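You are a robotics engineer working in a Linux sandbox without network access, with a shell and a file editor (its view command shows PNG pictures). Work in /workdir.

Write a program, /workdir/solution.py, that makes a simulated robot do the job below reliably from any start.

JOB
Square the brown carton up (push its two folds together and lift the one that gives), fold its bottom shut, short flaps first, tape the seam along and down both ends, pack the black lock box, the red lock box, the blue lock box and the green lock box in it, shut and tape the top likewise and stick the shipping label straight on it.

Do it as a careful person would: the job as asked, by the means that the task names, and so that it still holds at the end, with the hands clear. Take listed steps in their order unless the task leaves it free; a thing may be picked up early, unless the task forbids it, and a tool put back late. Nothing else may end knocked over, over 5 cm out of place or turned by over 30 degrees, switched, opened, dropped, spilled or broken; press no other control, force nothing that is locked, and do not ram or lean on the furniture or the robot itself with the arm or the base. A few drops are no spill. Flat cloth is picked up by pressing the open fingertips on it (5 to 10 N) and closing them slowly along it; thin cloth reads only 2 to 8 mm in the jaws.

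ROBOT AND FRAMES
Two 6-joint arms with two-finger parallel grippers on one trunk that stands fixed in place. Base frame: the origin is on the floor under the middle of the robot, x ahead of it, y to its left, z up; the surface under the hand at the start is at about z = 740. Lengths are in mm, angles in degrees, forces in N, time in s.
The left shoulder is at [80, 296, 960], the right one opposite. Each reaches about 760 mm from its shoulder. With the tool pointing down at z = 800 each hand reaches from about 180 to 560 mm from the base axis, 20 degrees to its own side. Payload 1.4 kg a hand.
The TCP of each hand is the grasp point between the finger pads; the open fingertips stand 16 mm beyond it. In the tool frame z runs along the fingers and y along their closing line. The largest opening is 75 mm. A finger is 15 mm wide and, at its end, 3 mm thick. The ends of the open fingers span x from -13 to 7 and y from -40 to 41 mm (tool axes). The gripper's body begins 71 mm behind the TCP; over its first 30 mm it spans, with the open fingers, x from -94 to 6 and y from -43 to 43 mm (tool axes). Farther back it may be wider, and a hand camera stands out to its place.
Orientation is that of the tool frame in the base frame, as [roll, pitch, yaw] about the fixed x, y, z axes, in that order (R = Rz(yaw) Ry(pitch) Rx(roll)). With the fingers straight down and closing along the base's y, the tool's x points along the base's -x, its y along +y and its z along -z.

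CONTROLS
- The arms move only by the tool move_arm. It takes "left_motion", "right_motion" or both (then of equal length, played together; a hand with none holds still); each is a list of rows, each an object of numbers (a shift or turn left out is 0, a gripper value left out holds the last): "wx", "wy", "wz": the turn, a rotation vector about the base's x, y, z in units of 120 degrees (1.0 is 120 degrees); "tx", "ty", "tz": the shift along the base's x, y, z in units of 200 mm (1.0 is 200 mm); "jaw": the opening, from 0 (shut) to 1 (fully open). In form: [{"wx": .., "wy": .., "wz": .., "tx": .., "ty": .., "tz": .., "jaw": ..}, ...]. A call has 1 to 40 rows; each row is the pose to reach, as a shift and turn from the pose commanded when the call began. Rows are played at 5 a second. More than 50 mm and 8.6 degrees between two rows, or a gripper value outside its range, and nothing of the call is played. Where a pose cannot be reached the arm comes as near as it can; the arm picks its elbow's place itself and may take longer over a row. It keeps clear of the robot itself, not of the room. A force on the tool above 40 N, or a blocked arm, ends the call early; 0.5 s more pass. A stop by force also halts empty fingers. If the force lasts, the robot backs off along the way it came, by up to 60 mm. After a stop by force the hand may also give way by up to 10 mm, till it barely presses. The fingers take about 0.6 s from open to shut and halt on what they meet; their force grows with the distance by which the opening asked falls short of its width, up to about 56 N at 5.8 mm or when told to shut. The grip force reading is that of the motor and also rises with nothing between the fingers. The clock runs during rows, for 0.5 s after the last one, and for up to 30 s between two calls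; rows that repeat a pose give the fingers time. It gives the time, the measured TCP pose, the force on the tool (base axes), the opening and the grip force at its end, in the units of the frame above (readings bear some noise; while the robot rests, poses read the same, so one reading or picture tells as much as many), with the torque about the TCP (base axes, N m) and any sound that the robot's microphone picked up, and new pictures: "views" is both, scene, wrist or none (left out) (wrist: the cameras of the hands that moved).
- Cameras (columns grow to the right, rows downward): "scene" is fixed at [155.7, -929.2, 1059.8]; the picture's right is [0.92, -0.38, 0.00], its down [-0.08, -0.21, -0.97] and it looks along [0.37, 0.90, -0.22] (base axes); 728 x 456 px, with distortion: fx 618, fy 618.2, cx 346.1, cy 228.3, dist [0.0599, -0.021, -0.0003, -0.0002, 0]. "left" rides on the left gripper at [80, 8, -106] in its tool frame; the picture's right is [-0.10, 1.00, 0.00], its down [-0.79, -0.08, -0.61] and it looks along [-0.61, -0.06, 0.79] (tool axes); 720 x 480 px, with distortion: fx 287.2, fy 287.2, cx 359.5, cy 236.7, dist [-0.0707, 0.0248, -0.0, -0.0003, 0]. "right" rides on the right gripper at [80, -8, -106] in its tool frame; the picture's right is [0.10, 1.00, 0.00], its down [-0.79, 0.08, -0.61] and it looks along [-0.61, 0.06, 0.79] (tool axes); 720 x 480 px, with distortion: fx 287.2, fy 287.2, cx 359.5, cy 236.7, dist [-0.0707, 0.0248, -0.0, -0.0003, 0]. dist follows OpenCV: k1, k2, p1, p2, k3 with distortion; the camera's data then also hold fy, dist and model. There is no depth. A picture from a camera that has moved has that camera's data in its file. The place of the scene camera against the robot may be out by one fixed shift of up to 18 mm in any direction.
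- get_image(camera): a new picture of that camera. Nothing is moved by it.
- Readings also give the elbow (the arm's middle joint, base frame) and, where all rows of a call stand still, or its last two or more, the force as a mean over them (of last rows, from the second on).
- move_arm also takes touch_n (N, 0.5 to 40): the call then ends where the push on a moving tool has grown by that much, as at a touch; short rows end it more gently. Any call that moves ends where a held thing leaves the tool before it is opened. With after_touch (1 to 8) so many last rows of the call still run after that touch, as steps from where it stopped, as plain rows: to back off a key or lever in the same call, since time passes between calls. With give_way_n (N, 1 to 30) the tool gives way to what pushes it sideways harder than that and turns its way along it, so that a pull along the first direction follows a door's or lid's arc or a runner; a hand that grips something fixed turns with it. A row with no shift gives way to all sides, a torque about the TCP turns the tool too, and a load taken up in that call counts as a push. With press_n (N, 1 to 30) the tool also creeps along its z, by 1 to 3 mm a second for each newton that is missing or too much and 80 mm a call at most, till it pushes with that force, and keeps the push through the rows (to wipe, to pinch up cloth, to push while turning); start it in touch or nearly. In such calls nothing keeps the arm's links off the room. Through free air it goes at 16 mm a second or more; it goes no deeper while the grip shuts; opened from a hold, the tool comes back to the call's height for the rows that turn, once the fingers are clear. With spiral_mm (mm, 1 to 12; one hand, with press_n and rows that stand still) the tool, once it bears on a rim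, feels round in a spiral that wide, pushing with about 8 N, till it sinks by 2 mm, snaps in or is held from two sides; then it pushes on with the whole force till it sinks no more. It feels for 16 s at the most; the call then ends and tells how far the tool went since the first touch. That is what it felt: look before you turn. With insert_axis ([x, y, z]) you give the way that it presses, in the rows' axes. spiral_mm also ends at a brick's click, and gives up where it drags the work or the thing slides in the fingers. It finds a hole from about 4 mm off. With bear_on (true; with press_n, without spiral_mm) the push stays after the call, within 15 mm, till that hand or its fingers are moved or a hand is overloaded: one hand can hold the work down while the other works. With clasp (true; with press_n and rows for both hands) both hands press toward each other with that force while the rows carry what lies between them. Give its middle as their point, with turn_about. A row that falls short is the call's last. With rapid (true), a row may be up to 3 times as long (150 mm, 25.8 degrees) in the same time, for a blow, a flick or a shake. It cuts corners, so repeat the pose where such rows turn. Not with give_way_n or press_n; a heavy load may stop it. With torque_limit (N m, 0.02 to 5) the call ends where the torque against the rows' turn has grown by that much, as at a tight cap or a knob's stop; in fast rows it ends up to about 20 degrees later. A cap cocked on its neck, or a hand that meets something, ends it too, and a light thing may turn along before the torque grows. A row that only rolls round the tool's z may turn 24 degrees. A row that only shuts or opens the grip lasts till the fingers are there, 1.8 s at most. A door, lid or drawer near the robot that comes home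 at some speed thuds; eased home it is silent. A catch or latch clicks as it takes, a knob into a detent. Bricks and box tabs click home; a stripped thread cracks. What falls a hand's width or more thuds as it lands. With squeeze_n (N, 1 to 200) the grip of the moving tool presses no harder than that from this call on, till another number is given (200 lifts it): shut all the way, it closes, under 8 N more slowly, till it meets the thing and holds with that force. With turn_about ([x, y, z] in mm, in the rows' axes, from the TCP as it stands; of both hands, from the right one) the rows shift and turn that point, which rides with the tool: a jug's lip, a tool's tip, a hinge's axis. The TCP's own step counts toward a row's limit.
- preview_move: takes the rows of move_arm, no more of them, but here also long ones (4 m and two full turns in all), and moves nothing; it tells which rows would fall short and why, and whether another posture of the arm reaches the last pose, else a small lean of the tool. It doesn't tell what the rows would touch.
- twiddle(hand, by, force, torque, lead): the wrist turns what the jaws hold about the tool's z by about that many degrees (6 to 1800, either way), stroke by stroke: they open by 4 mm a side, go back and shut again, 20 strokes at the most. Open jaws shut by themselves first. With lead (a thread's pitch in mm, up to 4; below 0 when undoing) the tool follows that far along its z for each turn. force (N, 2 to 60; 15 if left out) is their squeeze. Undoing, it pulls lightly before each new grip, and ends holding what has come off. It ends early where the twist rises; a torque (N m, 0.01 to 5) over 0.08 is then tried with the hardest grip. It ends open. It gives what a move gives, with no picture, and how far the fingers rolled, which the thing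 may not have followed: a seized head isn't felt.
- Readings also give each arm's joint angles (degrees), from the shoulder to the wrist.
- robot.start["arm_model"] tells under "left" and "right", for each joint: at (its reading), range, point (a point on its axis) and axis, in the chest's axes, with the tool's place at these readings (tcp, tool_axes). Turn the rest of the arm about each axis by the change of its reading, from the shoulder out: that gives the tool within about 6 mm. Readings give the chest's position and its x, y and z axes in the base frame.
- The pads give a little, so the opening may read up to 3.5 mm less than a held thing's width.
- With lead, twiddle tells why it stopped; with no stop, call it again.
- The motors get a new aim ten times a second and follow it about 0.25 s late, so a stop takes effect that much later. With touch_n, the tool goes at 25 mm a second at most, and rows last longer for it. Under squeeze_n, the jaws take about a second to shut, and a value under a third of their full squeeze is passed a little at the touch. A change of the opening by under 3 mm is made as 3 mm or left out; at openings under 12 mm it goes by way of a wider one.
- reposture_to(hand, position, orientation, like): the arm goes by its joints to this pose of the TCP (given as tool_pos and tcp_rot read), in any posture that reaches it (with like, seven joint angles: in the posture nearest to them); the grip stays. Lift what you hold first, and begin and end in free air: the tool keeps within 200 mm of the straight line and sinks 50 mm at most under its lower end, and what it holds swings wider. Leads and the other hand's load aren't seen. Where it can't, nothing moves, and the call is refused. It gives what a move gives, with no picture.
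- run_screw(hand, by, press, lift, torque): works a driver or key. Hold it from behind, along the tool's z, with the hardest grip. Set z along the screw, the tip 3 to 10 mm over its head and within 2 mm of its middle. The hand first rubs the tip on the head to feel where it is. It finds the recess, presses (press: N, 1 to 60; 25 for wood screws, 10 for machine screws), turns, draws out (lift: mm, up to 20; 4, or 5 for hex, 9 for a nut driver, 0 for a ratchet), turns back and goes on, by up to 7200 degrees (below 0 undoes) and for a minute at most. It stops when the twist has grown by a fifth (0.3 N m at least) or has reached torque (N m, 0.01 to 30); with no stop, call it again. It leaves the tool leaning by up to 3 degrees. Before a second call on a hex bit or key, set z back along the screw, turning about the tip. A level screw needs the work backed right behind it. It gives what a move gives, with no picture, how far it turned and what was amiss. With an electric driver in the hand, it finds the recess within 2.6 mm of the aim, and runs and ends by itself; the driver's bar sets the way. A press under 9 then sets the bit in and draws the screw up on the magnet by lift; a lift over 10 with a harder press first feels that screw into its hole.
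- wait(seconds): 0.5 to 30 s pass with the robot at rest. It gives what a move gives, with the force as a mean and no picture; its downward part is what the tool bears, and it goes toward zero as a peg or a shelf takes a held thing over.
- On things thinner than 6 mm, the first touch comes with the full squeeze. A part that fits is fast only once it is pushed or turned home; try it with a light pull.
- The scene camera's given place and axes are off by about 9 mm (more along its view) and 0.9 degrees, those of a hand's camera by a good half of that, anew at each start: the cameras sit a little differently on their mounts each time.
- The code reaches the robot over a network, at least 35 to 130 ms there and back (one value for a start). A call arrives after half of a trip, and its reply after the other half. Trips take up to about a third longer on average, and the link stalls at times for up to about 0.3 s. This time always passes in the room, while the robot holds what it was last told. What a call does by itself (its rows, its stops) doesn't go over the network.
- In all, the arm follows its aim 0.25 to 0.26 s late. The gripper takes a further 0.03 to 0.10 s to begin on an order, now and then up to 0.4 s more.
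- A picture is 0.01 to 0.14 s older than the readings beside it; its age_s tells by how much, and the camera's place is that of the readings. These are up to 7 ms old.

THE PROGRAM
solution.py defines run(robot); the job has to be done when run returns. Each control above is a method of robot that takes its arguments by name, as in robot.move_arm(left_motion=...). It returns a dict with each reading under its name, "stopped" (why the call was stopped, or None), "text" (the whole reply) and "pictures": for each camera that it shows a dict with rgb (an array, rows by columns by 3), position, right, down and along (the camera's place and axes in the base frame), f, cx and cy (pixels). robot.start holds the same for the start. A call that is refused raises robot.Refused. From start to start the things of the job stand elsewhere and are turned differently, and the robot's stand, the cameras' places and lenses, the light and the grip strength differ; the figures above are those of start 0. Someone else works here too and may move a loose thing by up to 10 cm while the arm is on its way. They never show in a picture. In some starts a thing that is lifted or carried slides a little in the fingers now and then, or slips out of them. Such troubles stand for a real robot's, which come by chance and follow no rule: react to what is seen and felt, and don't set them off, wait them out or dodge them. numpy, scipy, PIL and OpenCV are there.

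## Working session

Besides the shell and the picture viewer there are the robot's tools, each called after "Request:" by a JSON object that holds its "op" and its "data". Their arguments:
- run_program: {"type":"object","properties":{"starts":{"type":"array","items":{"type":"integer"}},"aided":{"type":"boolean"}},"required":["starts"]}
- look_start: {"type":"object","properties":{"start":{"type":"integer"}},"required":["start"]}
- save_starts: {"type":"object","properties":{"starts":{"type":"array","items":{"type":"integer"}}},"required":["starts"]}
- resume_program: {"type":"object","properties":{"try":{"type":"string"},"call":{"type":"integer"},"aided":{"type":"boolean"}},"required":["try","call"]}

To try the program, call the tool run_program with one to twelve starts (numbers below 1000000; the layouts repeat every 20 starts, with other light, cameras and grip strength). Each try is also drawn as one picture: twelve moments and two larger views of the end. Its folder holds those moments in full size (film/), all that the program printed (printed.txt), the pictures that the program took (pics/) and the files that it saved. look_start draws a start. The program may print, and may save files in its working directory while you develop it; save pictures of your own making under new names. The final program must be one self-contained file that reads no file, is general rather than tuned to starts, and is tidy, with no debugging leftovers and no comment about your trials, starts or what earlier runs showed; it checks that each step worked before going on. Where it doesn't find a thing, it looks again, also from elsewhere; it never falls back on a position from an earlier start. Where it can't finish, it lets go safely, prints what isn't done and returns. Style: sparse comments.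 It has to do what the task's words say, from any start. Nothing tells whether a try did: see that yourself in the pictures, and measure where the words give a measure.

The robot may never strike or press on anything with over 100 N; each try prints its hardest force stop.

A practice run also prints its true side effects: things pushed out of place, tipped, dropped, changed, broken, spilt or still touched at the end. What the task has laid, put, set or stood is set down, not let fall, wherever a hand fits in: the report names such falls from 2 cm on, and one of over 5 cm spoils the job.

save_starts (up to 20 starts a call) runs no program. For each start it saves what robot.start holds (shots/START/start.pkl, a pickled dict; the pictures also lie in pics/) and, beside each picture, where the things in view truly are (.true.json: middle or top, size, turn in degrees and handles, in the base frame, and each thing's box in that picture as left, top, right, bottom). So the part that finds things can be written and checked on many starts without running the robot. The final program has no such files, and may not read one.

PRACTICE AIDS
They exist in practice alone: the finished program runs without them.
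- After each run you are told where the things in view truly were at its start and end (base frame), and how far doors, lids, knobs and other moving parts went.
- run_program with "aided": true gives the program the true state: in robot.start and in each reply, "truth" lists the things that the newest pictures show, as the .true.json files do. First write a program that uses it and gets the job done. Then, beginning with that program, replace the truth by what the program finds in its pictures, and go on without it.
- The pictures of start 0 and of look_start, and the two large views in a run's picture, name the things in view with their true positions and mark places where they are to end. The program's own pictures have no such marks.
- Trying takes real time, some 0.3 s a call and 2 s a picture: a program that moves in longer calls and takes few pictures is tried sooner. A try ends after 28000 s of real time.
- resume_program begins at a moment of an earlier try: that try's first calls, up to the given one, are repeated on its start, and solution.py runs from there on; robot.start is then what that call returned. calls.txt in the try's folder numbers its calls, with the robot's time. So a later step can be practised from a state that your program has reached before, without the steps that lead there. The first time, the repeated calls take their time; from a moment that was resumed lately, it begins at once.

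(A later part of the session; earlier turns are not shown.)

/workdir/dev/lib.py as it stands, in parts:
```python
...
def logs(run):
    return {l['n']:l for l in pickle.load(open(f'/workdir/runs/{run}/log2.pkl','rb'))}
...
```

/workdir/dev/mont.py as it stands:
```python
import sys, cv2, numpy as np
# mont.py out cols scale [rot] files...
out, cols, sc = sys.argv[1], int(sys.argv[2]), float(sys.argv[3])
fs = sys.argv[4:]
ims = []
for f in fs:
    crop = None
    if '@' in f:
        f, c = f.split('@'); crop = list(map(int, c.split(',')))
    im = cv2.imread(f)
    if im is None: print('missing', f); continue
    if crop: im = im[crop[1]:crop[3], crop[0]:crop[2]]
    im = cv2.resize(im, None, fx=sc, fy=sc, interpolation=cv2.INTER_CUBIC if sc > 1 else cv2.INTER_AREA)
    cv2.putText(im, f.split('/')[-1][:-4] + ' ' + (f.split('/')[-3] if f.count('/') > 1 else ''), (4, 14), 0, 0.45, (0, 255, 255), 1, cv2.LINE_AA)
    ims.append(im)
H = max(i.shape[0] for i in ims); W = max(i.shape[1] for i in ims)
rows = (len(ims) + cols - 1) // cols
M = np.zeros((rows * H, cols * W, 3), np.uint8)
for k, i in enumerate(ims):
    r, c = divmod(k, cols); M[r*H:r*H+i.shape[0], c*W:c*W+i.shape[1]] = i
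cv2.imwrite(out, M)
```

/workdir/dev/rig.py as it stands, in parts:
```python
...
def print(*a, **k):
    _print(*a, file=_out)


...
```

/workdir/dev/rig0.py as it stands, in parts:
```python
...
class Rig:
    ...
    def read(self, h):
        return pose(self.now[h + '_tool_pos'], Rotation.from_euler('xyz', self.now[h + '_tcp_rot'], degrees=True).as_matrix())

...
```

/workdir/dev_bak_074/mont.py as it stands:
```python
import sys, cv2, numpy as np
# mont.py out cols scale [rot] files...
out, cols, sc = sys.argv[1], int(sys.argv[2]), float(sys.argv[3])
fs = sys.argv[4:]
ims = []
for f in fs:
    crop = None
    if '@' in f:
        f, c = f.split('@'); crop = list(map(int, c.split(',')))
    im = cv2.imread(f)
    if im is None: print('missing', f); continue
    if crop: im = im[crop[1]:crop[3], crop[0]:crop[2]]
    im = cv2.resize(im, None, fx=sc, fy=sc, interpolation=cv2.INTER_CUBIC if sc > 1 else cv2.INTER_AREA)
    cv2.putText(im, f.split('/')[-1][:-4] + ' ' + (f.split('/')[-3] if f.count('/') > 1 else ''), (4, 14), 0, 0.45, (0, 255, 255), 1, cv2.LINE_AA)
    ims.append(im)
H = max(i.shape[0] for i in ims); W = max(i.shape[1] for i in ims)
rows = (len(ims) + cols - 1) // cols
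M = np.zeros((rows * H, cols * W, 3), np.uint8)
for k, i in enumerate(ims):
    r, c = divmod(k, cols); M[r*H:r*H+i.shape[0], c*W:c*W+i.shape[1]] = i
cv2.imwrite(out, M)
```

```bash
cd /workdir; cat dev/job.py
```

```text
FLAT_OUTLINE = [-122, -261, 0], [122, 110, 36]
TIP_CORNERS = np.array([[x, y, 16.] for x in (-7, 6.5) for y in (-3, 3)])


class Job(Boxes):
    def on_wall(self, angle, x, R):
        """The fingertips under the fold that rises, in the flat carton's frame."""
        angle = np.asarray(angle, float)
        c, s = np.cos(np.radians(angle)), np.sin(np.radians(angle))
        r, out = np.interp(angle, [0, 45, 90, 110], [154.5, 149, 142, 138]), np.interp(angle, [0, 6, 45, 90], [1, 6, 7, 6])
        p = np.stack([0 * c, -109.5 - r * c - out * s, 4 + r * s - out * c], -1)
        return tip_at(p + x * X, turn(X, np.interp(angle, [20, 90], [0, 10])) @ R)

    def plan_square(self, C):
        """A way for the left fingertips in between the layers and a place for the right ones, in the carton's frame."""
        tilt, side, roll, y = combinations([35, 40, 45], np.arange(-50, 31, 10), [90, -90], [10, 40, 70])
        way = np.array([[-136, 0, 80], [-136, 0, 0], [-113, 0, 0], [-109, 0, 3]]) + y[:, None, None] * Y
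        pins = tip_at(way, facing(0, tilt, side, roll)[:, None])
        with self.left.supposing(push=-12 * Z, width=0):
            q = self.left.joints(C @ pins[:, 1])
            borne = np.flatnonzero((self.on_table(apply(C, way[:, -1])) > 8) & (self.left.off_platform(fk('left', q + self.left.ahead(q))) > 0))
        bonus = 4 * (roll > 0) - tilt / 10 - np.abs(side + 15) / 8 - np.abs(y - 40) / 30
        left = self.ranked('left', C @ pins[borne], ('carton', 'table'), 0, bonus[borne], count=40)
        tilt, side, yaw, x = combinations([-10, 0, 10, 20, 30, 40], [3, 10], [-30, -15, 0, 15, 30], [-30, -15, 0, 15, 30])
        R = facing(yaw, tilt, side)
        arcs = self.on_wall([0, 0, 10, 30, 60, 90, 115, 135], x[:, None, None], R[:, None])
        arcs[:, :2, :3, 3] += [[0, -6, 90], [0, -6, 0]]
        right = self.ranked('right', C @ arcs, ('carton', 'table'), 0, -np.abs(yaw) / 6 - np.abs(tilt - 10) / 12 - np.abs(x + 15) / 20, count=40)
        score, i, j = self.pair({'left': C @ pins[borne][:, [0] + [3] * 7], 'right': C @ arcs}, {'left': left, 'right': right})
        print('square', placing(C), round(score), i is not None and (pins[borne[i], 0, :3, 2].round(2).tolist(), y[borne[i]]), len(borne), len(left), len(right))  # dev
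        return (pins[borne[i]], x[j], R[j]) if score > 18 and self.plan_stand(carton_pose(*placing(C) - [6, 0, 0]))[0] > -3 else None

    def flat_place(self):
        """A place to which the flat carton can be drawn and where, with few boxes moved, there is room to square it up."""
        C, blocks, fixed = self.flat, self.blocks, ('carton', 'platform', *COLOURS)
        moves = np.transpose(combinations(np.arange(-100, 221, 20), np.arange(-100, 181, 20), np.arange(-60, 61, 10)))
        goals, lagging = (pose(apply(C, -75 * Y) + moves * [1, 1, 0], turn(Z, moves[:, 2] * share) @ C[:3, :3]) @ pose(75 * Y) for share in (1, .3))
        room, off = self.room_for(goals, *FLAT_OUTLINE, fixed), np.array([placing(G) for G in goals]) - FLAT_PLACE
        crowd = sum(self.box_gap(inv(goals) @ B, [block(pose(), *FLAT_OUTLINE)]) < 20 for B in self.boxes.values())
        cost = norm(moves * [1, 1, 2], axis=1) / 2 + norm(off * [1, .7, 2.5], axis=1) + 5 * np.maximum(np.abs(off[:, 2]) - 12, 0) + 40 * crowd
        usable = np.flatnonzero((room > 8) & (goals[:, 0, 3] > 448) & (self.on_table(apply(goals, [-122, 40, 0])) > 20))
        least, t = min(self.room_for(C, *FLAT_OUTLINE, fixed) - 2, 8), np.linspace(0, 1, 8)
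        free = (goals[i] for i in usable[np.argsort((cost - 3 * np.minimum(room, 25))[usable])[:400]]
                if self.room_for(np.r_[blend(C, goals[i], t), blend(C, lagging[i], t)], *FLAT_OUTLINE, fixed).min() > least)
        self.blocks = {name: b for name, b in blocks.items() if name not in COLOURS}
        G = next((G for G, attempt in zip(free, range(10)) if self.plan_square(G) and self.plan_square(shifted(G, -12 * X))), None)
        self.blocks = blocks
        return G

    def slide_flat(self):
        """Moves the boxes that are in the way, then the flat carton to a better place."""
        G = self.flat_place()
        if G is None:
            raise Failed('no room to square the carton up')
        way = [block(F, [-135, -275, 0], [130, 120, 36]) for F in blend(self.flat, G, [.3, .65, 1])]
        for colour in sorted(COLOURS, key=lambda c: self.box_gap(self.boxes[c], way)):
            if self.box_gap(self.boxes[colour], way) < 5 or not self.plan_square(G):
                self.move_box(colour, self.free_places(colour, [*way, block(G, [-190, -270, 0], [140, 150, 36])]))
        self.find_flat()
        if not near(self.flat, G, 8, 4):
            self.drag_flat(G)
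            self.put_flat(G)
            self.find_flat()

    def drag_flat(self, G):
        spots = np.transpose(combinations([-25, 0, 25], [-110, -75, -40], [8]))
        self.park(*HANDS)
        plan = self.plan_drag('carton', self.flat, G, spots, [0], 70)
        if plan is None:
            raise Failed('the flat carton is out of reach')
        h, way = plan[1:3]
        self.travel(**{h: way[0]}, jaw={h: 70})
        self.drag(h, way)

    def skim(self, h, T, force, height):
        """Feels for the table at T, then holds the fingertips this far above it. Gives by how much the table seems higher than it is."""
        self.go(**{h: shifted(T, [[0, 0, 40], [0, 0, 5]])}, speed=55)
        self.go(**{h: T}, rows=4, push={h: -force * Z})
        table = np.clip(self.arms[h].tip[2] - TABLE, -2, 5)
        self.go(**{h: shifted(T, (table + height + 4) * Z)}, rows=3, push={h: 0 * Z})
        self.go(**{h: shifted(T, (table + height) * Z)}, hold=1)
        print('skim', h, round(table, 1), self.arms[h].tip[2] - TABLE)  # dev
        return table

    def pin_down(self, pin, height):
        """The left fingertips slide in over the lower layer and press. Gives how high they then rest."""
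        table = self.skim('left', pin[1], 12, height)
        self.go(left=shifted(pin[2], (table + height) * Z), speed=25)
        self.go(left=shifted(pin[3], table * Z), rows=4, push={'left': -12 * Z})
        print('pin', height, round(table, 1), round(self.left.tip[2] - TABLE - table, 1), apply(inv(self.flat), self.left.tip))  # dev
        return self.left.tip[2] - TABLE - table

    def lift_fold(self, at, toward):
        """Presses the right fingertips against the far fold and lifts it by friction; harder where it slips off."""
        start = shifted(at(0)[0], -6 * self.flat[:3, 1] - 3 * Z)
        for force in (5, 6.5, 8):
            edge = shifted(at(0), (self.skim('right', start, 6, 1.5) - 1.5) * Z)
            push = force * unit((toward - start[:3, 3]) * [1, 1, 0])
            self.go(left=self.left.goal, right=edge, speed=10, push={'right': push, 'left': -12 * Z - push / 2})
            self.go(right=at(6), speed=35, push={'right': push + 1.5 * Z})
            self.go(right=at(12, 20, 30), speed=35)
            self.state('lift', force, self.right.exerted() @ self.flat[:3, :3], self.right.lag @ self.flat[:3, :3])  # dev
            if self.ajar or self.right.exerted() @ unit(push) > .4 * force:
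                return True
            self.go(right=shifted(start, 70 * Z), push={'right': 0 * Z})
        return False

    def opened(self, shear):
        """The values of the carton's shape when it is opened this far where it lay."""
        return [*placing(self.flat @ pose(WIDE / 2 * np.sin(np.radians(shear)) * Y)), shear, *OPEN]

    def seen_shear(self, guesses):
        """How far the walls in the last pictures are past the upright; None where they are not up, or have slid away."""
        views, shape = self.seen(), carton_shape(True, FLAP)
        p, share, length = max((shape.fit(views, self.opened(s)) for s in guesses), key=merit)
        print('walls', p[:4], round(share, 2), round(length), self.wall_angle(), apart(place(p), place(self.opened(p[3]))))  # dev
        return p[3] if share > .55 and length > 600 and near(place(p), place(self.opened(p[3])), 22, 7) else None

    def raise_walls(self, at):
        """Takes the lifted fold over the upright until the walls stay square, or lets it down where they do not follow."""
        across = self.flat[:3, 1]
        self.go(left=self.left.goal, right=at(40, 50, 60), speed=60, hold=2, push={'right': across}, views='wrist')
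        if self.seen_shear(range(-52, -11, 8)) is None and not self.doubt:
            return self.go(right=np.r_[at(45, 30, 15), shifted(at(15), -20 * across)], speed=70, push={'right': 0 * Z})
        for hold in (55, 90, 120):
            self.go(right=at(*np.linspace(60, 138, 8)[1:]), speed=110, hold=hold, push={'right': -Z})
            self.go(left=self.left.goal, right=at(*np.linspace(138, 60, 8)[1:]), speed=70, hold=2, push={'right': 0 * Z}, views='wrist')
            shear = self.seen_shear(range(-28, 45, 8))
            if shear is None or shear > -2:
                break

    def find_walls(self):
        """Finds the carton after a try at opening it, with its walls up or sunk back."""
        self.put_flat(self.flat, WIDE)
        views = self.watch(apply(self.flat, [0, -20, 60]), far=380., swing=15. * self.doubt)
        fits = (carton_shape(True, FLAP).spot(views, self.opened(shear), (.75 - .03 * self.doubt, 900)) for shear in (0, -18, -36))
        p = next((p for p in fits if p is not None and p[3] > -50), None)
        self.find_flat(views) if p is None else self.put_fitted(p, True, FLAP)

    def square(self):
        """Holds the lower layer down and lifts the fold that gives; once more where the walls sink back."""
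        height = 4.5
        if self.doubt:
            self.find_walls()
        for attempt in range(14):
            flat = self.carton is None
            if not flat:
                self.flat = place(self.carton_place) @ pose(-WIDE / 2 * np.sin(np.radians(self.shear)) * Y)
                print('shear', self.shear)  # dev
                if self.shear > -4 - attempt / 2:
                    return
            plan, find = self.plan_square(self.flat), self.find_flat if flat else self.find_carton
            if plan is None and not flat:
                return
            if plan is None or flat and abs(placing(self.flat)[2]) > 21 + 4 * attempt + 15 * self.doubt:
                self.slide_flat()
                continue
            pin, x, R = plan
            self.make_room([block(self.flat, [-130, -115, 0], [155, 115, 36])])
            if not self.arrive({'left': self.flat @ pin[0], 'right': self.flat @ shifted(self.on_wall(0, x, R), [0, -6, 90])}, find, jaw={h: 0 for h in HANDS}):
                continue
            pin, at = self.flat @ pin, lambda *angles: self.flat @ self.on_wall(angles, x, R)
            rise = self.pin_down(pin, height)
            if 1.3 < rise < 5.2 and self.lift_fold(at, pin[3, :3, 3]):
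                self.raise_walls(at)
                find = self.find_walls
            self.go(left=shifted(pin[3], -70 * pin[3, :3, 2]), right=self.above('right', 40), push={'left': 0 * Z})
            height += .9 * (rise < 1.3) - .8 * (rise > 5.2)
            find()
        raise Failed('the carton cannot be squared up')

    def on_flap(self, side, angles, along, R, r=62.):
        """Tool poses with the shut fingertips on the outside of a flap."""
        F = self.carton @ flap_pose(side, np.asarray(angles, float))
        return tip_at(apply(F, np.stack(np.broadcast_arrays(6., along, r), -1)), R, [-1.5, 0, 12])

    def plan_stand(self, K, below=FLAP, sag=4.):
        """How good a hold there is, the carton's way from lying to standing at the work place, the hand for it and that hand's way."""
        goal, t = carton_pose(*placing(self.work), TALL / 2 + below), np.linspace(0, 1, 9)[1:]
        start = bearing(K[:3, 1]) - 90
        y, swing, roll, off = combinations([-50, -25, 0, 25, 50], [-55, -45, -30, -15, 0, 15, 30, 45, 55], [90, -90], [0, -10, -20])
        path = pose(blend(K, goal, t)[:, :3, 3], turn(Z, start + np.interp(t, [.2, 1], [0, wrap(bearing(goal[:3, 0]) - start, 180)])) @ turn(Y, 90 * t - 90))
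        path = shifted(path, (TABLE + np.interp(t, [.3, .6], [0, 15]) - apply(path[:, None], outline(below))[..., 2].min(-1))[:, None] * Z)
        end = pose(goal[:3, 3], path[-1:, :3, :3])
        grips = pose(y[:, None] * Y + 54 * Z, turn(X, swing) @ DOWN @ turn(Z, roll))
        first = K @ pose(flap_pose(0, 0)[:3, 3]) @ pose(54 * Z, turn(-Y, off)) @ pose(-54 * Z) @ grips
        carried = np.r_[path, end, end] @ flap_pose(0, np.r_[np.interp(t, [0, .4], [-12, -sag]), -sag, 0]) @ grips[:, None]
        ways = np.concatenate([(first @ pose(-55 * Z))[:, None], first[:, None], carried, carried[:, -1:] @ pose(-45 * Z)], 1)
        flaps = [b for name, b in carton_blocks(K, (0, 0, 0, 0), below).items() if 'flap' in name]
        rests, found = {h: self.aside(h)[None] for h in HANDS}, []
        for h in HANDS:
            free = np.flatnonzero(np.min([block_gap(*self.arms[h].balls(first, 30), *b) for b in flaps], 0) > 2)
            bonus = (off / 4 - np.abs(y) / 20 - np.abs(swing) / 20)[free]
            found += [(score, h, free[i]) for score, i in self.ranked(h, ways[free], ('carton', *COLOURS), 20, bonus, count=80)
                      if self.arm_gap(**{**rests, h: ways[free[i]]}, widths=(36, 36)).min() > -2]
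        score, h, i = max(found, default=(-99, None, 0))
        self.info = round(score, 1), y[i], swing[i], roll[i], off[i]  # dev
        return score, path, h, ways[i]

    def lying_places(self, below):
        """Places at which the carton can lie before it is stood up, best first."""
        places = [self.work @ pose(x * X) for x in (36, 56, 76)]
        return sorted(places, key=lambda F: -min(self.plan_stand(carton_pose(*placing(F)), below)[0], 6))

    def stand_up(self):
        """Takes the lying carton by its upper long flap, lets it swing under the hand and stands it at the work place."""
        score, path, h, way = self.plan_stand(self.carton, self.below)
        if score < (5 if self.doubt else -3):
            better = self.lying_places(self.below)[0]
            if not near(place(self.carton_place), better, 12, 5) and self.shift_carton(better):
                return
            if score < -3:
                raise Failed('no hold to stand the carton up by')
        print('stand', h, self.info)  # dev
        self.make_room([block(K, *outline(self.below)[[0, -1]]) for K in path])
        self.park(self.other(h).hand)
        if not self.arrive({h: way[0]}, self.find_carton, jaw={h: 36}):
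            return
        self.go(**{h: way[1]}, speed=60)
        self.stay(h, jaw={h: 0}, hold=4, squeeze_n=25)
        if 1 < self.arms[h].width < 6:
            self.put_carton(carton_pose(*placing(self.work), TALL / 2 + self.below), below=self.below)
            self.go(**{h: way[2:-3]}, speed=100, spin=30, hold=3)
            self.go(**{h: way[-3]}, speed=30)
            self.go(**{h: way[-2]}, spin=20, hold=2)
            self.state(self.arms[h].width)  # dev
            if self.arms[h].width < 1:
                raise Failed('the carton has left the fingers')
        self.stay(h, jaw={h: 36}, hold=3)
        self.go(**{h: self.arms[h].goal @ pose(-45 * Z)}, speed=80)
        self.find_carton()

    def clasp(self, path, legs, goal, below, force=11.):
        """Takes the carton's end walls between two fingertips at the first of these frames and carries it through the others. False where out of reach."""
        azimuth, tilt, roll = combinations(np.arange(-60, 61, 15), np.arange(30, 80, 7), np.arange(0, 360, 15))
        ways, ranks, points = {}, {}, {}
        for h, s in SIDE.items():
            R = facing(azimuth - 90 * s, tilt, 0, roll)
            depth = s * R[:, 1] @ TIP_CORNERS.T
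            points[h], depth = TIP_CORNERS[depth.argmin(1)], np.sort(depth, 1)
            holds = tip_at(s * LONG / 2 * Y, R, points[h])
            aside = shifted(holds, 25 * s * Y)
            ways[h] = np.concatenate([path @ holds[:, None], path[[0, -1]] @ aside[:, None]], 1)
            body = hand_balls(h, 0)
            off = s * apply(holds[:, None], body[:, :3])[..., 1] - body[:, 3] - LONG / 2
            free = np.flatnonzero((off > .1 * (16 - body[:, 2]) - 4).all(1))
            bonus = 6 * np.minimum(depth[:, 1] - depth[:, 0], 1.5) - np.abs(azimuth) / 20 - np.maximum(tilt - 58, 0)
            ranks[h] = [(score, free[i]) for score, i in self.ranked(h, ways[h][free], ('carton', *self.packed), 0, bonus[free], count=40)]
        score, *chosen = self.pair(ways, ranks)
        if chosen[0] is None:
            return False
        print('lay', score, [(azimuth[i], tilt[i], roll[i]) for i in chosen], [r[0] for r in ranks.values()])  # dev
        at = lambda k: {h: ways[h][i, k] for h, i in zip(HANDS, chosen)}
        inward = lambda k, n: {h: -n * s * path[k, :3, 1] for h, s in SIDE.items()}
        if not self.arrive(at(-2), self.find_carton, jaw={h: 0 for h in HANDS}):
            return True
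        for h, i in zip(HANDS, chosen):
            self.arms[h].point = points[h][i]
        self.go(**at(0), speed=25)
        for leg, hold in (([0], 1), *legs):
            self.go(**at(leg), speed=28, spin=12, rows=8, push=inward(leg[-1], force), hold=hold)
            self.state(self.count, self.left.lag, self.right.lag)  # dev
            if abs(norm(self.left.tip - self.right.tip) - LONG) > 18:
                raise Failed('the carton has left the fingertips')
        self.go(**at(len(path) - 1), rows=6, push=inward(-1, 0))
        self.go(**at(-1), speed=50)
        self.left.point = self.right.point = TIP
        self.put_carton(goal, OPEN if below != self.below else self.flaps.values(), below)
        self.find_carton()
        return True

    def shift_carton(self, F):
        """Slides the carton over the table to a place, between both hands or, where they do not reach, with a push toward it."""
        height = max(self.carton[2, 3], TABLE + 70)
        start = place(self.carton_place)
        moved = lambda G, K=self.carton: G @ inv(start) @ K
        self.make_room([self.zone, block(moved(F), *outline(self.below)[[0, -1]])])
        if self.clasp(shifted(blend(start, F, [0, .5, 1]), (height - TABLE) * Z), [([1, 2], 2)], moved(F), self.below):
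            return True
        half, top = np.array([WIDE, LONG, 0]) / 2, self.below + TALL + FLAP * (not self.shut)
        body = np.transpose(combinations(np.linspace(-58, 58, 6), np.linspace(-93, 93, 9), np.linspace(18, top - 16, 8), [21]))
        touches = np.array([[*(heading(a) + s * heading(a + 90)) * half + max(self.below + 15, 50) * Z, *heading(a)] for a in SIDES for s in (-.75, 0, .75)])
        worth = lambda G: -np.dot(apart(G, F), [.3, 1.2])
        plan = not self.lying and self.plan_nudge('carton', start, 0 * Z, body, touches, [25, 45, 70], worth, worth(start) + 3)
        if plan:
            self.park(*HANDS)
            self.slide(plan, lambda G: self.put_carton(moved(G), self.flaps.values(), self.below), self.find_carton)
        return bool(plan)

    def lay_down(self, pivot=-40.):
        """Lifts the standing carton off its middle, so that it swings over, and lays it down with its open end near."""
        self.make_room([self.zone])
        for F in self.lying_places(2):
            goal = carton_pose(*placing(F))
            path = blend(self.carton @ pose(pivot * X), goal @ pose(-pivot * X, turn(Y, 90)), [0, .3, .4, 1, 1])
            path[1:-1, 2, 3] = TABLE + np.array([156, 178, 134])
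            if self.clasp(path, [([1, 2], 8), ([3, 4], 0)], goal, 2):
                return
        if not self.shift_carton(self.work):
            raise Failed('no hold to turn the carton by')

    def set_up(self):
        """Brings the carton to stand at the work place, with the end that is to be worked on up."""
        for attempt in range(8):
            if self.lying:
                self.stand_up()
            elif self.taped and self.below == FLAP:
                self.lay_down()
            elif near(place(self.carton_place), self.work, 45, 10) or not self.shift_carton(self.work):
                return
        raise Failed('the carton does not stand in its place')
```

```bash
cd /workdir; ls runs/101_start403/film; cat > /tmp/lab.py <<'E'
exec(open('/workdir/dev/lib.py').read())
import sys
L=logs(sys.argv[1])
print(type(L), len(L))
x=L[0] if isinstance(L,list) else next(iter(L.values()))
print(x.keys() if hasattr(x,'keys') else x)
E
python3 /tmp/lab.py 101_start403 | cut -c1-600; cat dev/trk.py
```

```text
00_0s.png
01_18s.png
02_33s.png
03_80s.png
04_91s.png
05_114s.png
06_135s.png
07_162s.png
08_183s.png
09_219s.png
10_243s.png
11_272s.png
<class 'dict'> 94
dict_keys(['n', 'arms', 'memo', 'reply'])
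# trk.py run thing first last: true place of a thing and the hand, call by call
import sys; exec(open('/workdir/dev/lib.py').read())
run,name,a,b=sys.argv[1],sys.argv[2],int(sys.argv[3]),int(sys.argv[4]); h=sys.argv[5] if len(sys.argv)>5 else 'right'
L=logs(run); last=None
for n in range(a,b+1):
    r=L[n]['reply']; t=[(t['centre'],t['yaw'],t['tilt']) for t in r.get('truth',[]) if name in t['name']][:1]
    s=f"{np.round(r[h+'_tool_pos']).astype(int)} w{r[h+'_gripper_width']:.0f} {t} {r.get('heard') or ''} {(r.get('stopped') or '')[:60]}".replace('.0','')
    if s!=last: print(n,r['time'],s)
    last=s
```

```bash
cd /workdir; cat > /tmp/lab.py <<'E'
exec(open('/workdir/dev/lib.py').read())
import sys
L=logs(sys.argv[1]); last=None
for n in sorted(L):
    t=[(t['name'],t.get('centre'),t.get('top'),t['yaw'],t['tilt']) for t in L[n]['reply'].get('truth',[]) if 'label' in t['name']]
    t=sorted(set(map(str,t)))
    if t and t!=last: print(n,t); last=t
E
python3 /tmp/lab.py 101_start403 | cut -c1-300 | head -20;  python3 /tmp/lab.py 101_start400 | cut -c1-300 | head
```

```text
1 ["('shipping label', [691.0, 159.0, 815.0], None, -93.0, 0)"]
14 ["('label feeder', [717.0, 157.0, 777.0], None, -93.0, 0)", "('shipping label', [691.0, 159.0, 815.0], None, -93.0, 0)"]
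18 ["('shipping label', [691.0, 159.0, 815.0], None, -93.0, 0)"]
39 ["('label feeder', [717.0, 157.0, 777.0], None, -93.0, 0)", "('shipping label', [691.0, 159.0, 815.0], None, -93.0, 0)"]
48 ["('shipping label', [691.0, 159.0, 815.0], None, -93.0, 0)"]
49 ["('label feeder', [717.0, 157.0, 777.0], None, -93.0, 0)", "('shipping label', [691.0, 159.0, 815.0], None, -93.0, 0)"]
53 ["('shipping label', [691.0, 159.0, 815.0], None, -93.0, 0)"]
54 ["('label feeder', [717.0, 157.0, 777.0], None, -93.0, 0)", "('shipping label', [691.0, 159.0, 815.0], None, -93.0, 0)"]
55 ["('shipping label', [691.0, 159.0, 815.0], None, -93.0, 0)"]
56 ["('label feeder', [717.0, 157.0, 777.0], None, -93.0, 0)", "('shipping label', [691.0, 159.0, 815.0], None, -93.0, 0)"]
59 ["('label feeder', [717.0, 157.0, 777.0], None, -93.0, 0)", "('shipping label', [694.0, 158.0, 827.0], None, -93.0, 0)"]
65 ["('shipping label', [694.0, 158.0, 827.0], None, -93.0, 0)"]
1 ["('shipping label', [679.0, 115.0, 815.0], None, -83.0, 0)"]
12 ["('label feeder', [705.0, 118.0, 777.0], None, -83.0, 0)", "('shipping label', [679.0, 115.0, 815.0], None, -83.0, 0)"]
13 ["('shipping label', [679.0, 115.0, 815.0], None, -83.0, 0)"]
14 ["('label feeder', [705.0, 118.0, 777.0], None, -83.0, 0)", "('shipping label', [679.0, 115.0, 815.0], None, -83.0, 0)"]
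18 ["('shipping label', [679.0, 115.0, 815.0], None, -83.0, 0)"]
```

```bash
cd /workdir; python3 dev/trk.py 101_start403 "blue" 54 61 left; python3 dev/mont.py v/m.png 2 0.9 runs/101_start403/c056_left.png runs/101_start403/c059_left.png runs/101_start403/c065_left.png runs/101_start403/film/11_272s.png
```

```text
54 174.0 [580 200 839] w75 [([608, 199, 758], -75, 0)]  
55 177.6 [242 333 993] w75 [([608, 199, 758], -75, 0)]  
56 181.5 [600 221 838] w75 [([608, 199, 758], -75, 0)]  
57 183.3 [603 216 782] w75 [([608, 199, 758], -75, 0)]  
58 186.5 [602 215 776] w55 [([608, 198, 758], -75, 0)]  
59 188.3 [601 220 836] w55 [([606, 200, 817], -75, 0)]  
60 193.6 [454 378 829] w55 [([439, 389, 815], 140, 0)]  
61 195.7 [452 380 776] w55 [([437, 390, 762], 140, 1)]  
```

View /workdir/v/m.png

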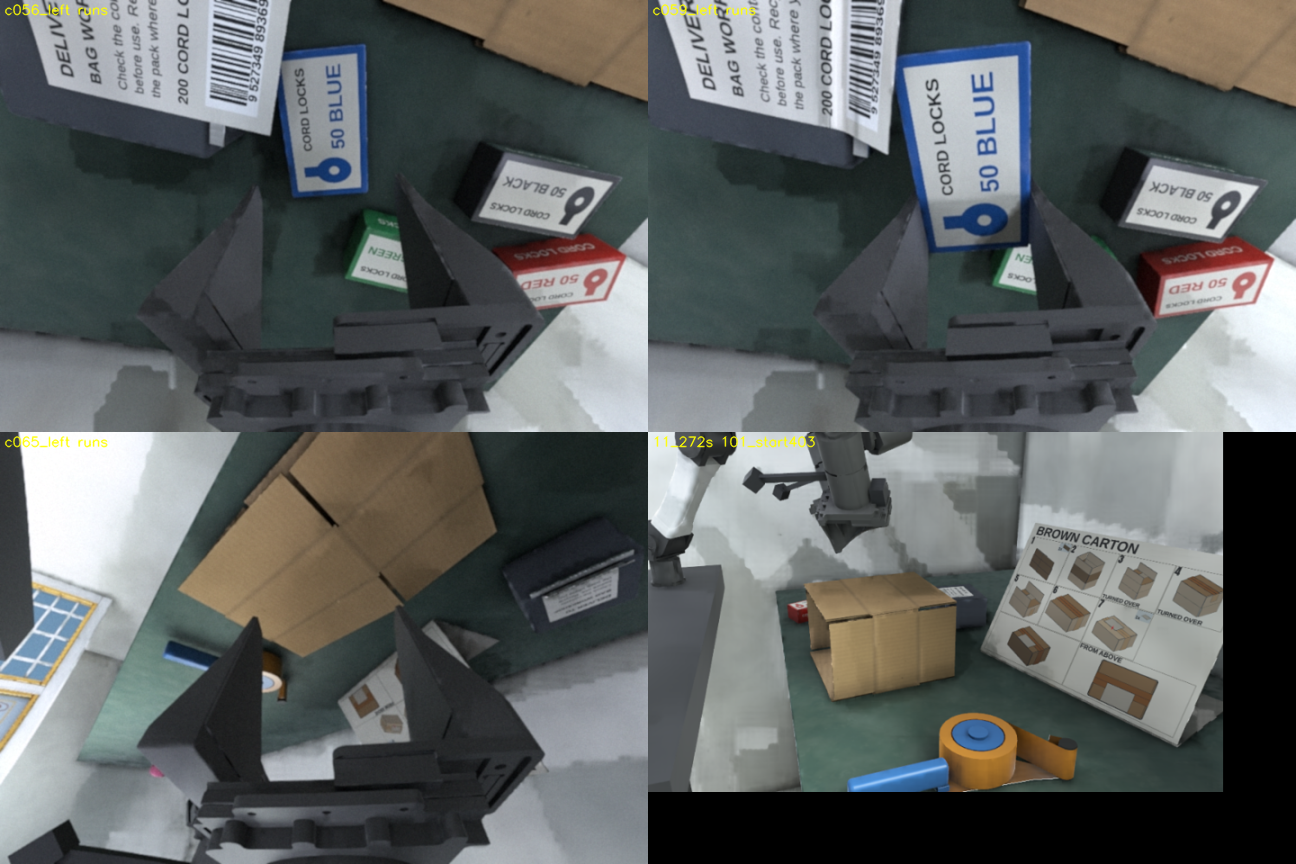

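```bash
cd /workdir; cat dev/boxes.py
```

```text
BOX_MASS, FLAT_PLACE = .2, np.array([465., -90, 0])
BOX_BALLS = np.array([[x, y, 18, 18] for x in (-30, 0, 30) for y in (-10, 10)] +
                     [[x, y, z, 5] for x in (-43, 0, 43) for y in (-23.5, 23.5) for z in (5, 31)])
BOX_TOUCHES = np.array([[*(heading(a) + s * heading(a + 90)) * BOX / 2 + 18 * Z, *heading(a)] for a in SIDES for s in (-.7, 0, .7)])


def box_grip(lean, offset, way_round=0, depth=17):
    """The tool in a box's frame, its fingers on the long sides."""
    lean, offset, way_round, depth = np.broadcast_arrays(lean, offset, way_round, depth)
    return pose(R=turn(Z, way_round)) @ tip_at(np.stack([offset, 0 * offset, BOX[2] - depth], -1), turn(-Y, lean) @ axes(-Z, x=X))


LEAN, OFFSET, WAY_ROUND, ASKEW = combinations(np.arange(-60, 61, 10), [-20, 0, 20], [0, 180], np.arange(-24, 25, 8))
BOX_GRIPS = box_grip(LEAN, OFFSET, WAY_ROUND, 20)


def over(T):
    """Short ways down to these tool poses."""
    return np.stack([shifted(T @ pose(-35 * Z), 25 * Z), shifted(T, 24 * Z), T], -3)


def askew(side):
    return pose(18 * Z, turn(X, side)) @ pose(-18 * Z)


class Boxes(Seeing):
    """Finds room on the table and moves the lock boxes."""

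    def room_for(self, F, lo, hi, skip):
        """How far a footprint at the places F stays from the other things."""
        P = apply(F[..., None, :, :], ring(rectangle(lo[0], hi[0], lo[1], hi[1], 12), 10))
        return np.min([block_gap(P, 0, *b) for name, b in self.blocks.items() if not name.startswith(('table', *skip))], 0)

    def besides(self, thing):
        return [b for name, b in self.blocks.items() if not name.startswith(('table', thing, *self.packed))]

    def box_gap(self, B, blocks):
        P = apply(B[..., None, :, :], BOX_BALLS[:, :3])
        return np.min([block_gap(P, BOX_BALLS[:, 3], *b) for b in blocks], 0)

    def choose_work_place(self):
        """Where the carton is to stand, and what has to stay free for it."""
        x, y, yaw = combinations([410, 425, 440], np.arange(-165, -84, 10), [WORK_YAW])
        F = pose(np.c_[x, y, 0 * x + TABLE], turn(Z, yaw))
        skip = ('carton', 'platform', *COLOURS)
        room = np.minimum(self.room_for(F, [-90, -120], [155, 120], skip), 50) + np.minimum(self.room_for(F, [-30, -200], [30, 0], (*skip, 'gun')), 50)
        edge = self.on_table(apply(F[:, None], rectangle(-90, 90, -115, 115))).min(1)
        self.work = F[np.argmax(room + np.minimum(edge, 20) * 3 - np.hypot(x - 425, y + 135) / 3)]
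        self.zone = block(self.work, [-95, -125, 0], [155, 125, 36])
        print('work', placing(self.work), room.max(), edge.max())  # dev
        self.make_room([self.zone], [block(place(FLAT_PLACE), [-190, -275, 0], [135, 125, 36])])

    def make_room(self, blocks, spare=()):
        for colour in sorted(set(COLOURS) - set(self.packed), key=lambda c: self.box_gap(self.boxes[c], blocks)):
            if self.box_gap(self.boxes[colour], blocks) < 5:
                self.move_box(colour, self.free_places(colour, [*blocks, *spare]))

    def free_places(self, colour, avoid=(), grip=None):
        """Places for a box on the table, best first; with a grip, those at which the right hand can take it so."""
        x, y, yaw = combinations(np.arange(235, 690, 25), np.arange(-385, 400, 25), np.arange(0, 360 if grip is not None else 180, 20))
        B = pose(np.c_[x, y, 0 * x + TABLE], turn(Z, yaw))
        room = self.box_gap(B, [self.zone, *avoid, *self.besides(colour)])
        sides = self.box_gap(B[:, None] @ pose([[0, 30, 0], [0, -30, 0]]), self.besides(colour)).min(1)
        usable = (room > 18) & (sides > 0) & (self.on_table(B[:, :3, 3]) > 60)
        B, bonus = B[usable], np.minimum(room, 50)[usable] / 10
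        if grip is None:
            handy = [np.abs(norm(B[:, :2, 3] - [60, 300 * SIDE[h]], axis=1) - 380) / 40 + np.abs(B[:, 1, 3] - 150) / 60 - bonus for h in HANDS]
            return B[np.transpose([np.argsort(cost)[:160:4] for cost in handy]).ravel()]
        return B[[i for score, i in self.right_holds(colour, B @ grip, bonus + np.minimum(B[:, 1, 3], 0) / 25)[:120:2]]]

    def right_holds(self, colour, T, bonus, most=15):
        """Ranks tool poses at which the right hand is to take a box while the left arm stands aside."""
        with self.left.supposing(q=self.left.joints(self.aside('left'))):
            return self.ranked('right', over(T), (colour, 'table'), 75, bonus, False, most)

    def hold_box(self, h, grip):
        self.grip = grip
        self.arms[h].hold(grip, BOX_BALLS, 18 * Z, BOX_MASS)

    def take_box(self, h, colour, grip, side=0):
        """False where the box is no longer where it was, or is missed."""
        arm, above = self.arms[h], over(self.boxes[colour] @ askew(side) @ grip)[0]
        if not self.arrive({h: above}, lambda views: self.find_box(colour, views), jaw={h: 75}):
            return False
        B, share, length = BOX_TOP.carried([v for v in self.seen() if v.hand == h], self.boxes[colour], [8, 8, 5, .1, .1, 3], np.zeros((1, 6)))
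        print('   close', (B - self.boxes[colour])[:3, 3], round(share, 2), round(length))  # dev
        way = over((B if share > .8 and length > 200 else self.boxes[colour]) @ askew(side) @ grip)
        if arm.room(way).min() < 1:
            return False
        self.go(**{h: way[1:]}, speed=60, hold=1)
        if norm(arm.lag) < 12:
            self.stay(h, jaw={h: 0}, hold=4, squeeze_n=20)
        if not 51 < arm.width < 59 + abs(side) / 2.5:
            self.stay(h, jaw={h: 75}, hold=2)
            self.go(**{h: way[1::-1]}, speed=70)
            return False
        del self.blocks[colour]
        self.carrying = colour
        self.hold_box(h, grip)
        self.go(**{h: way[1::-1]}, speed=70, hold=1, views='wrist')
        self.check_box(h)
        return True

    def check_box(self, h):
        """Looks how the box sits in the fingers."""
        arm = self.arms[h]
        if arm.width < 45:
            raise Failed(f'the {self.carrying} box has left the fingers')
        B, slips = arm.now @ inv(self.grip), [[x, 0, z, 0, 0, 0] for x in (0, -8, 8) for z in (0, -6)]
        seen, share, length = BOX_TOP.carried(self.seen(False), B, [10, 1.5, 5, 1.5, 6, 1.5], slips)
        print('   in hand', self.carrying, (inv(B) @ seen)[:3, 3], rotvec((inv(B) @ seen)[:3, :3]), round(share, 2), round(length))  # dev
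        if share > .8 and length > 100:
            along = B @ pose(apply(inv(B) @ seen, 36 * Z) * X)
            self.hold_box(h, inv(along if near(along @ pose(36 * Z), seen @ pose(36 * Z), 5, 6) else seen) @ arm.now)
        self.show_box(h, self.carrying)  # dev

    def holds(self, h, colour, B, count=200):
        """The grips by which a hand can take a box that lies at B, best first."""
        ease = -np.abs(ASKEW) - np.abs(LEAN) / 15 - np.abs(OFFSET) / 10
        return self.ranked(h, over(B @ askew(ASKEW) @ BOX_GRIPS), (colour, 'table'), 75, ease, False, 8, count)

    def plan_move(self, colour, places):
        options = []
        for h in HANDS:
            found = self.holds(h, colour, self.boxes[colour])
            if not found or not len(places):
                continue
            score, i = np.array(found[:40]).T
            k, j = combinations(np.arange(len(i)), np.arange(2 * len(places)))
            i, goals = i.astype(int)[k], places[j // 2] @ pose(R=turn(Z, 180. * (j % 2)))
            options += [(s, h, BOX_GRIPS[i[n]], ASKEW[i[n]], goals[n])
                        for s, n in self.ranked(h, over(goals @ BOX_GRIPS[i]), (colour, 'table'), 70, score[k] - j / 24, False, count=20)[:1]]
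        return max(options, key=lambda o: o[0], default=None)

    def plan_nudge(self, name, F, middle, balls, touches, lengths, worth, least):
        """The push or pull with shut fingers, at one of the touches (point, way out), that leaves the thing at F at the place of most worth."""
        P, middle, points, options = apply(F, balls[:, :3]), apply(F, middle), apply(F, touches[:, :3]), []
        gyration, top = .66 * np.sqrt(((points - middle)[:, :2] ** 2).sum(1).mean()), (P[:, 2] + balls[:, 3]).max() - 6
        azimuth, tilt, roll = combinations(np.arange(-120, 121, 20), np.arange(-20, 61, 10), [0, 90, -90])
        R = facing(azimuth, tilt, 0, roll)
        for k, length in zip(*combinations(np.arange(len(points)), lengths)):
            out = heading(bearing(F[:3, :3] @ touches[k, 3:]))
            lever = np.cross(out, points[k] - middle)[2] / gyration
            slide = length / 4 / (1 + lever ** 2)
            step = pose(middle - slide * out, turn(Z, np.degrees(slide * lever / gyration))) @ pose(-middle)
            moves = np.array([np.linalg.matrix_power(step, n) for n in (0, 0, 1, 2, 3, 4, 4, 4)])
            moved = apply(moves[:, None], P)
            gaps = np.min([block_gap(moved, balls[:, 3], *b) for b in self.besides(name)], 0)
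            value = worth(moves[-1] @ F) if gaps.min() > min(gaps[0], 5) - 1 and self.on_table(apply(moves[-1], middle)) > 60 else least
            overhang = (top - points[k, 2]) * np.maximum(R[:, :, 2] @ out / -R[:, 2, 2], 0)
            tips = points[k] + (overhang[:, None] + [20, 20, 10, 10, 10, 10, 24, 24])[..., None] * out + np.outer([50, 0, 0, 0, 0, 0, 0, 50], Z)
            for h in HANDS if value > least else ():
                ways = tip_at(apply(moves, tips), R[:, None])
                i = np.flatnonzero(self.arms[h].room(ways[:, [0, 1, 6]]).min(1) > 2)
                i = i[ball_gap(*self.arms[h].balls(ways[i][:, [0, 1, 6]], 0), moved[[0, 1, 6]], balls[:, 3]).min(1) > 2]
                options += [(value + score, h, ways[i[j]], moves[-1] @ F)
                            for score, j in self.ranked(h, ways[i], (name,), 0, -(np.abs(tilt) / 10 + overhang / 5)[i], False, 8, 1)[:1]]
        print('nudge', name, placing(F), len(options), [(o[0], o[1], placing(o[3])) for o in sorted(options, key=lambda o: -o[0])[:1]])  # dev
        return (self.nudge, *max(options, key=lambda o: o[0])[1:]) if options else None

    def nudge(self, h, way):
        self.go(**{h: way[1]}, speed=60)
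        self.go(**{h: way[2:6]}, speed=30, push={h: unit(way[5, :3, 3] - way[4, :3, 3])}, hold=1)
        self.go(**{h: way[6:]}, speed=60, push={h: 0 * Z})

    def plan_drag(self, name, F, G, spots, sides, jaw):
        """The hand and the way for fingertips that press on a thing, at one of these spots, and draw it from F to G."""
        azimuth, tilt, side, k = combinations(np.arange(-120, 121, 20), np.arange(-20, 61, 10), sides, np.arange(len(spots)))
        holds = inv(F) @ tip_at(apply(F, spots[k]), facing(azimuth, tilt, side))
        ways = shifted(blend(F, G, [0, 0, .5, 1, 1]) @ holds[:, None], np.outer([50, 0, 0, 0, 50], Z))
        ease = -np.hypot(tilt, side) / 5 - norm(spots - spots.mean(0), axis=1)[k] / 15
        found = [(score, h, i) for h in HANDS for score, i in self.ranked(h, ways, (name, 'table'), jaw, ease, False, 8, 20)]
        score, h, i = max(found, default=(0, None, 0))
        print('drag', name, placing(F), placing(G), h, round(score, 1), azimuth[i], tilt[i], side[i], spots[k[i]])  # dev
        return (self.drag, h, ways[i], G) if found else None

    def drag(self, h, way):
        along = unit(way[3, :3, 3] - way[1, :3, 3] + 1e-6)
        self.go(**{h: shifted(way[1], 3 * Z)}, speed=60)
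        self.go(**{h: way[1]}, rows=4, push={h: -8 * Z})
        self.stay(h, push={h: 2 * along - 8 * Z})
        self.go(**{h: way[2:4]}, speed=40, spin=15, hold=1)
        for pull in (3.5, 5, 6.5, 8):
            if 4 < self.arms[h].lag @ along < 45:
                self.go(**{h: way[3]}, rows=3, push={h: pull * along - 8 * Z}, hold=1)
        self.stay(h, push={h: 0 * Z})
        self.go(**{h: way[4]})

    def slide(self, plan, put, find):
        """Nudges or drags a thing with shut fingers, if it still is where it was."""
        stroke, h, way, goal = plan
        self.stay(h, jaw={h: 0}, hold=3)
        if self.arrive({h: way[0]}, find):
            stroke(h, way)
            put(goal)
            find()

    def free_box(self, colour):
        """Pushes or draws a box that the fingers cannot take as it lies to where they can. False where neither does that."""
        B, spots = self.boxes[colour], np.array([[x, 0, 36] for x in (-20, 0, 20)])
        worth = lambda G: max([score for h in HANDS for score, i in self.holds(h, colour, G, 1)], default=-99)
        plan = self.plan_nudge(colour, B, 18 * Z, BOX_BALLS, BOX_TOUCHES, [25, 50], worth, -99)
        if plan is None:
            moves = np.array([far * heading(a) for far in (40, 70, 100) for a in range(0, 360, 30)])
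            paths = shifted(B, moves[:, None] * np.linspace(0, 1, 9)[:, None])
            gaps = self.box_gap(paths, self.besides(colour))
            free = paths[(gaps.min(1) > min(gaps[0, 0], 5) - 1) & (self.on_table(paths[:, -1, :3, 3]) > 60), -1]
            values = np.array([worth(G) - apart(B, G)[0] / 15 for G in free])
            plans = (self.plan_drag(colour, B, free[i], spots, np.arange(-30, 31, 15), 0) for i in np.argsort(-values)[:8] if values[i] > -99)
            plan = next(filter(None, plans), None)
        if plan:
            self.slide(plan, partial(self.put_box, colour), partial(self.find_box, colour))
        return bool(plan)

    def move_box(self, colour, places):
        """Sets a box down at one of these places, the earlier the better. False where it cannot be done."""
        for attempt in range(5):
            self.park(*HANDS)
            plan = self.plan_move(colour, places)
            if plan is None:
                if not (len(places) and self.free_box(colour)):
                    break
                continue
            score, h, grip, side, goal = plan
            print('move', colour, h, score, side, placing(goal))  # dev
            if self.take_box(h, colour, grip, side):
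                self.set_box(h, goal)
                return True
        return False

    def set_box(self, h, goal):
        colour = self.carrying
        self.travel(**{h: over(goal @ self.grip)[0]}, views='wrist')
        self.check_box(h)
        way = over(goal @ self.grip)
        self.go(**{h: way[1:]}, speed=50, hold=1)
        self.put_box(colour, goal)
        self.release(h, 75)
        self.go(**{h: way[1::-1]}, speed=80, hold=1, views='wrist')
        self.find_box(colour, self.seen())
```

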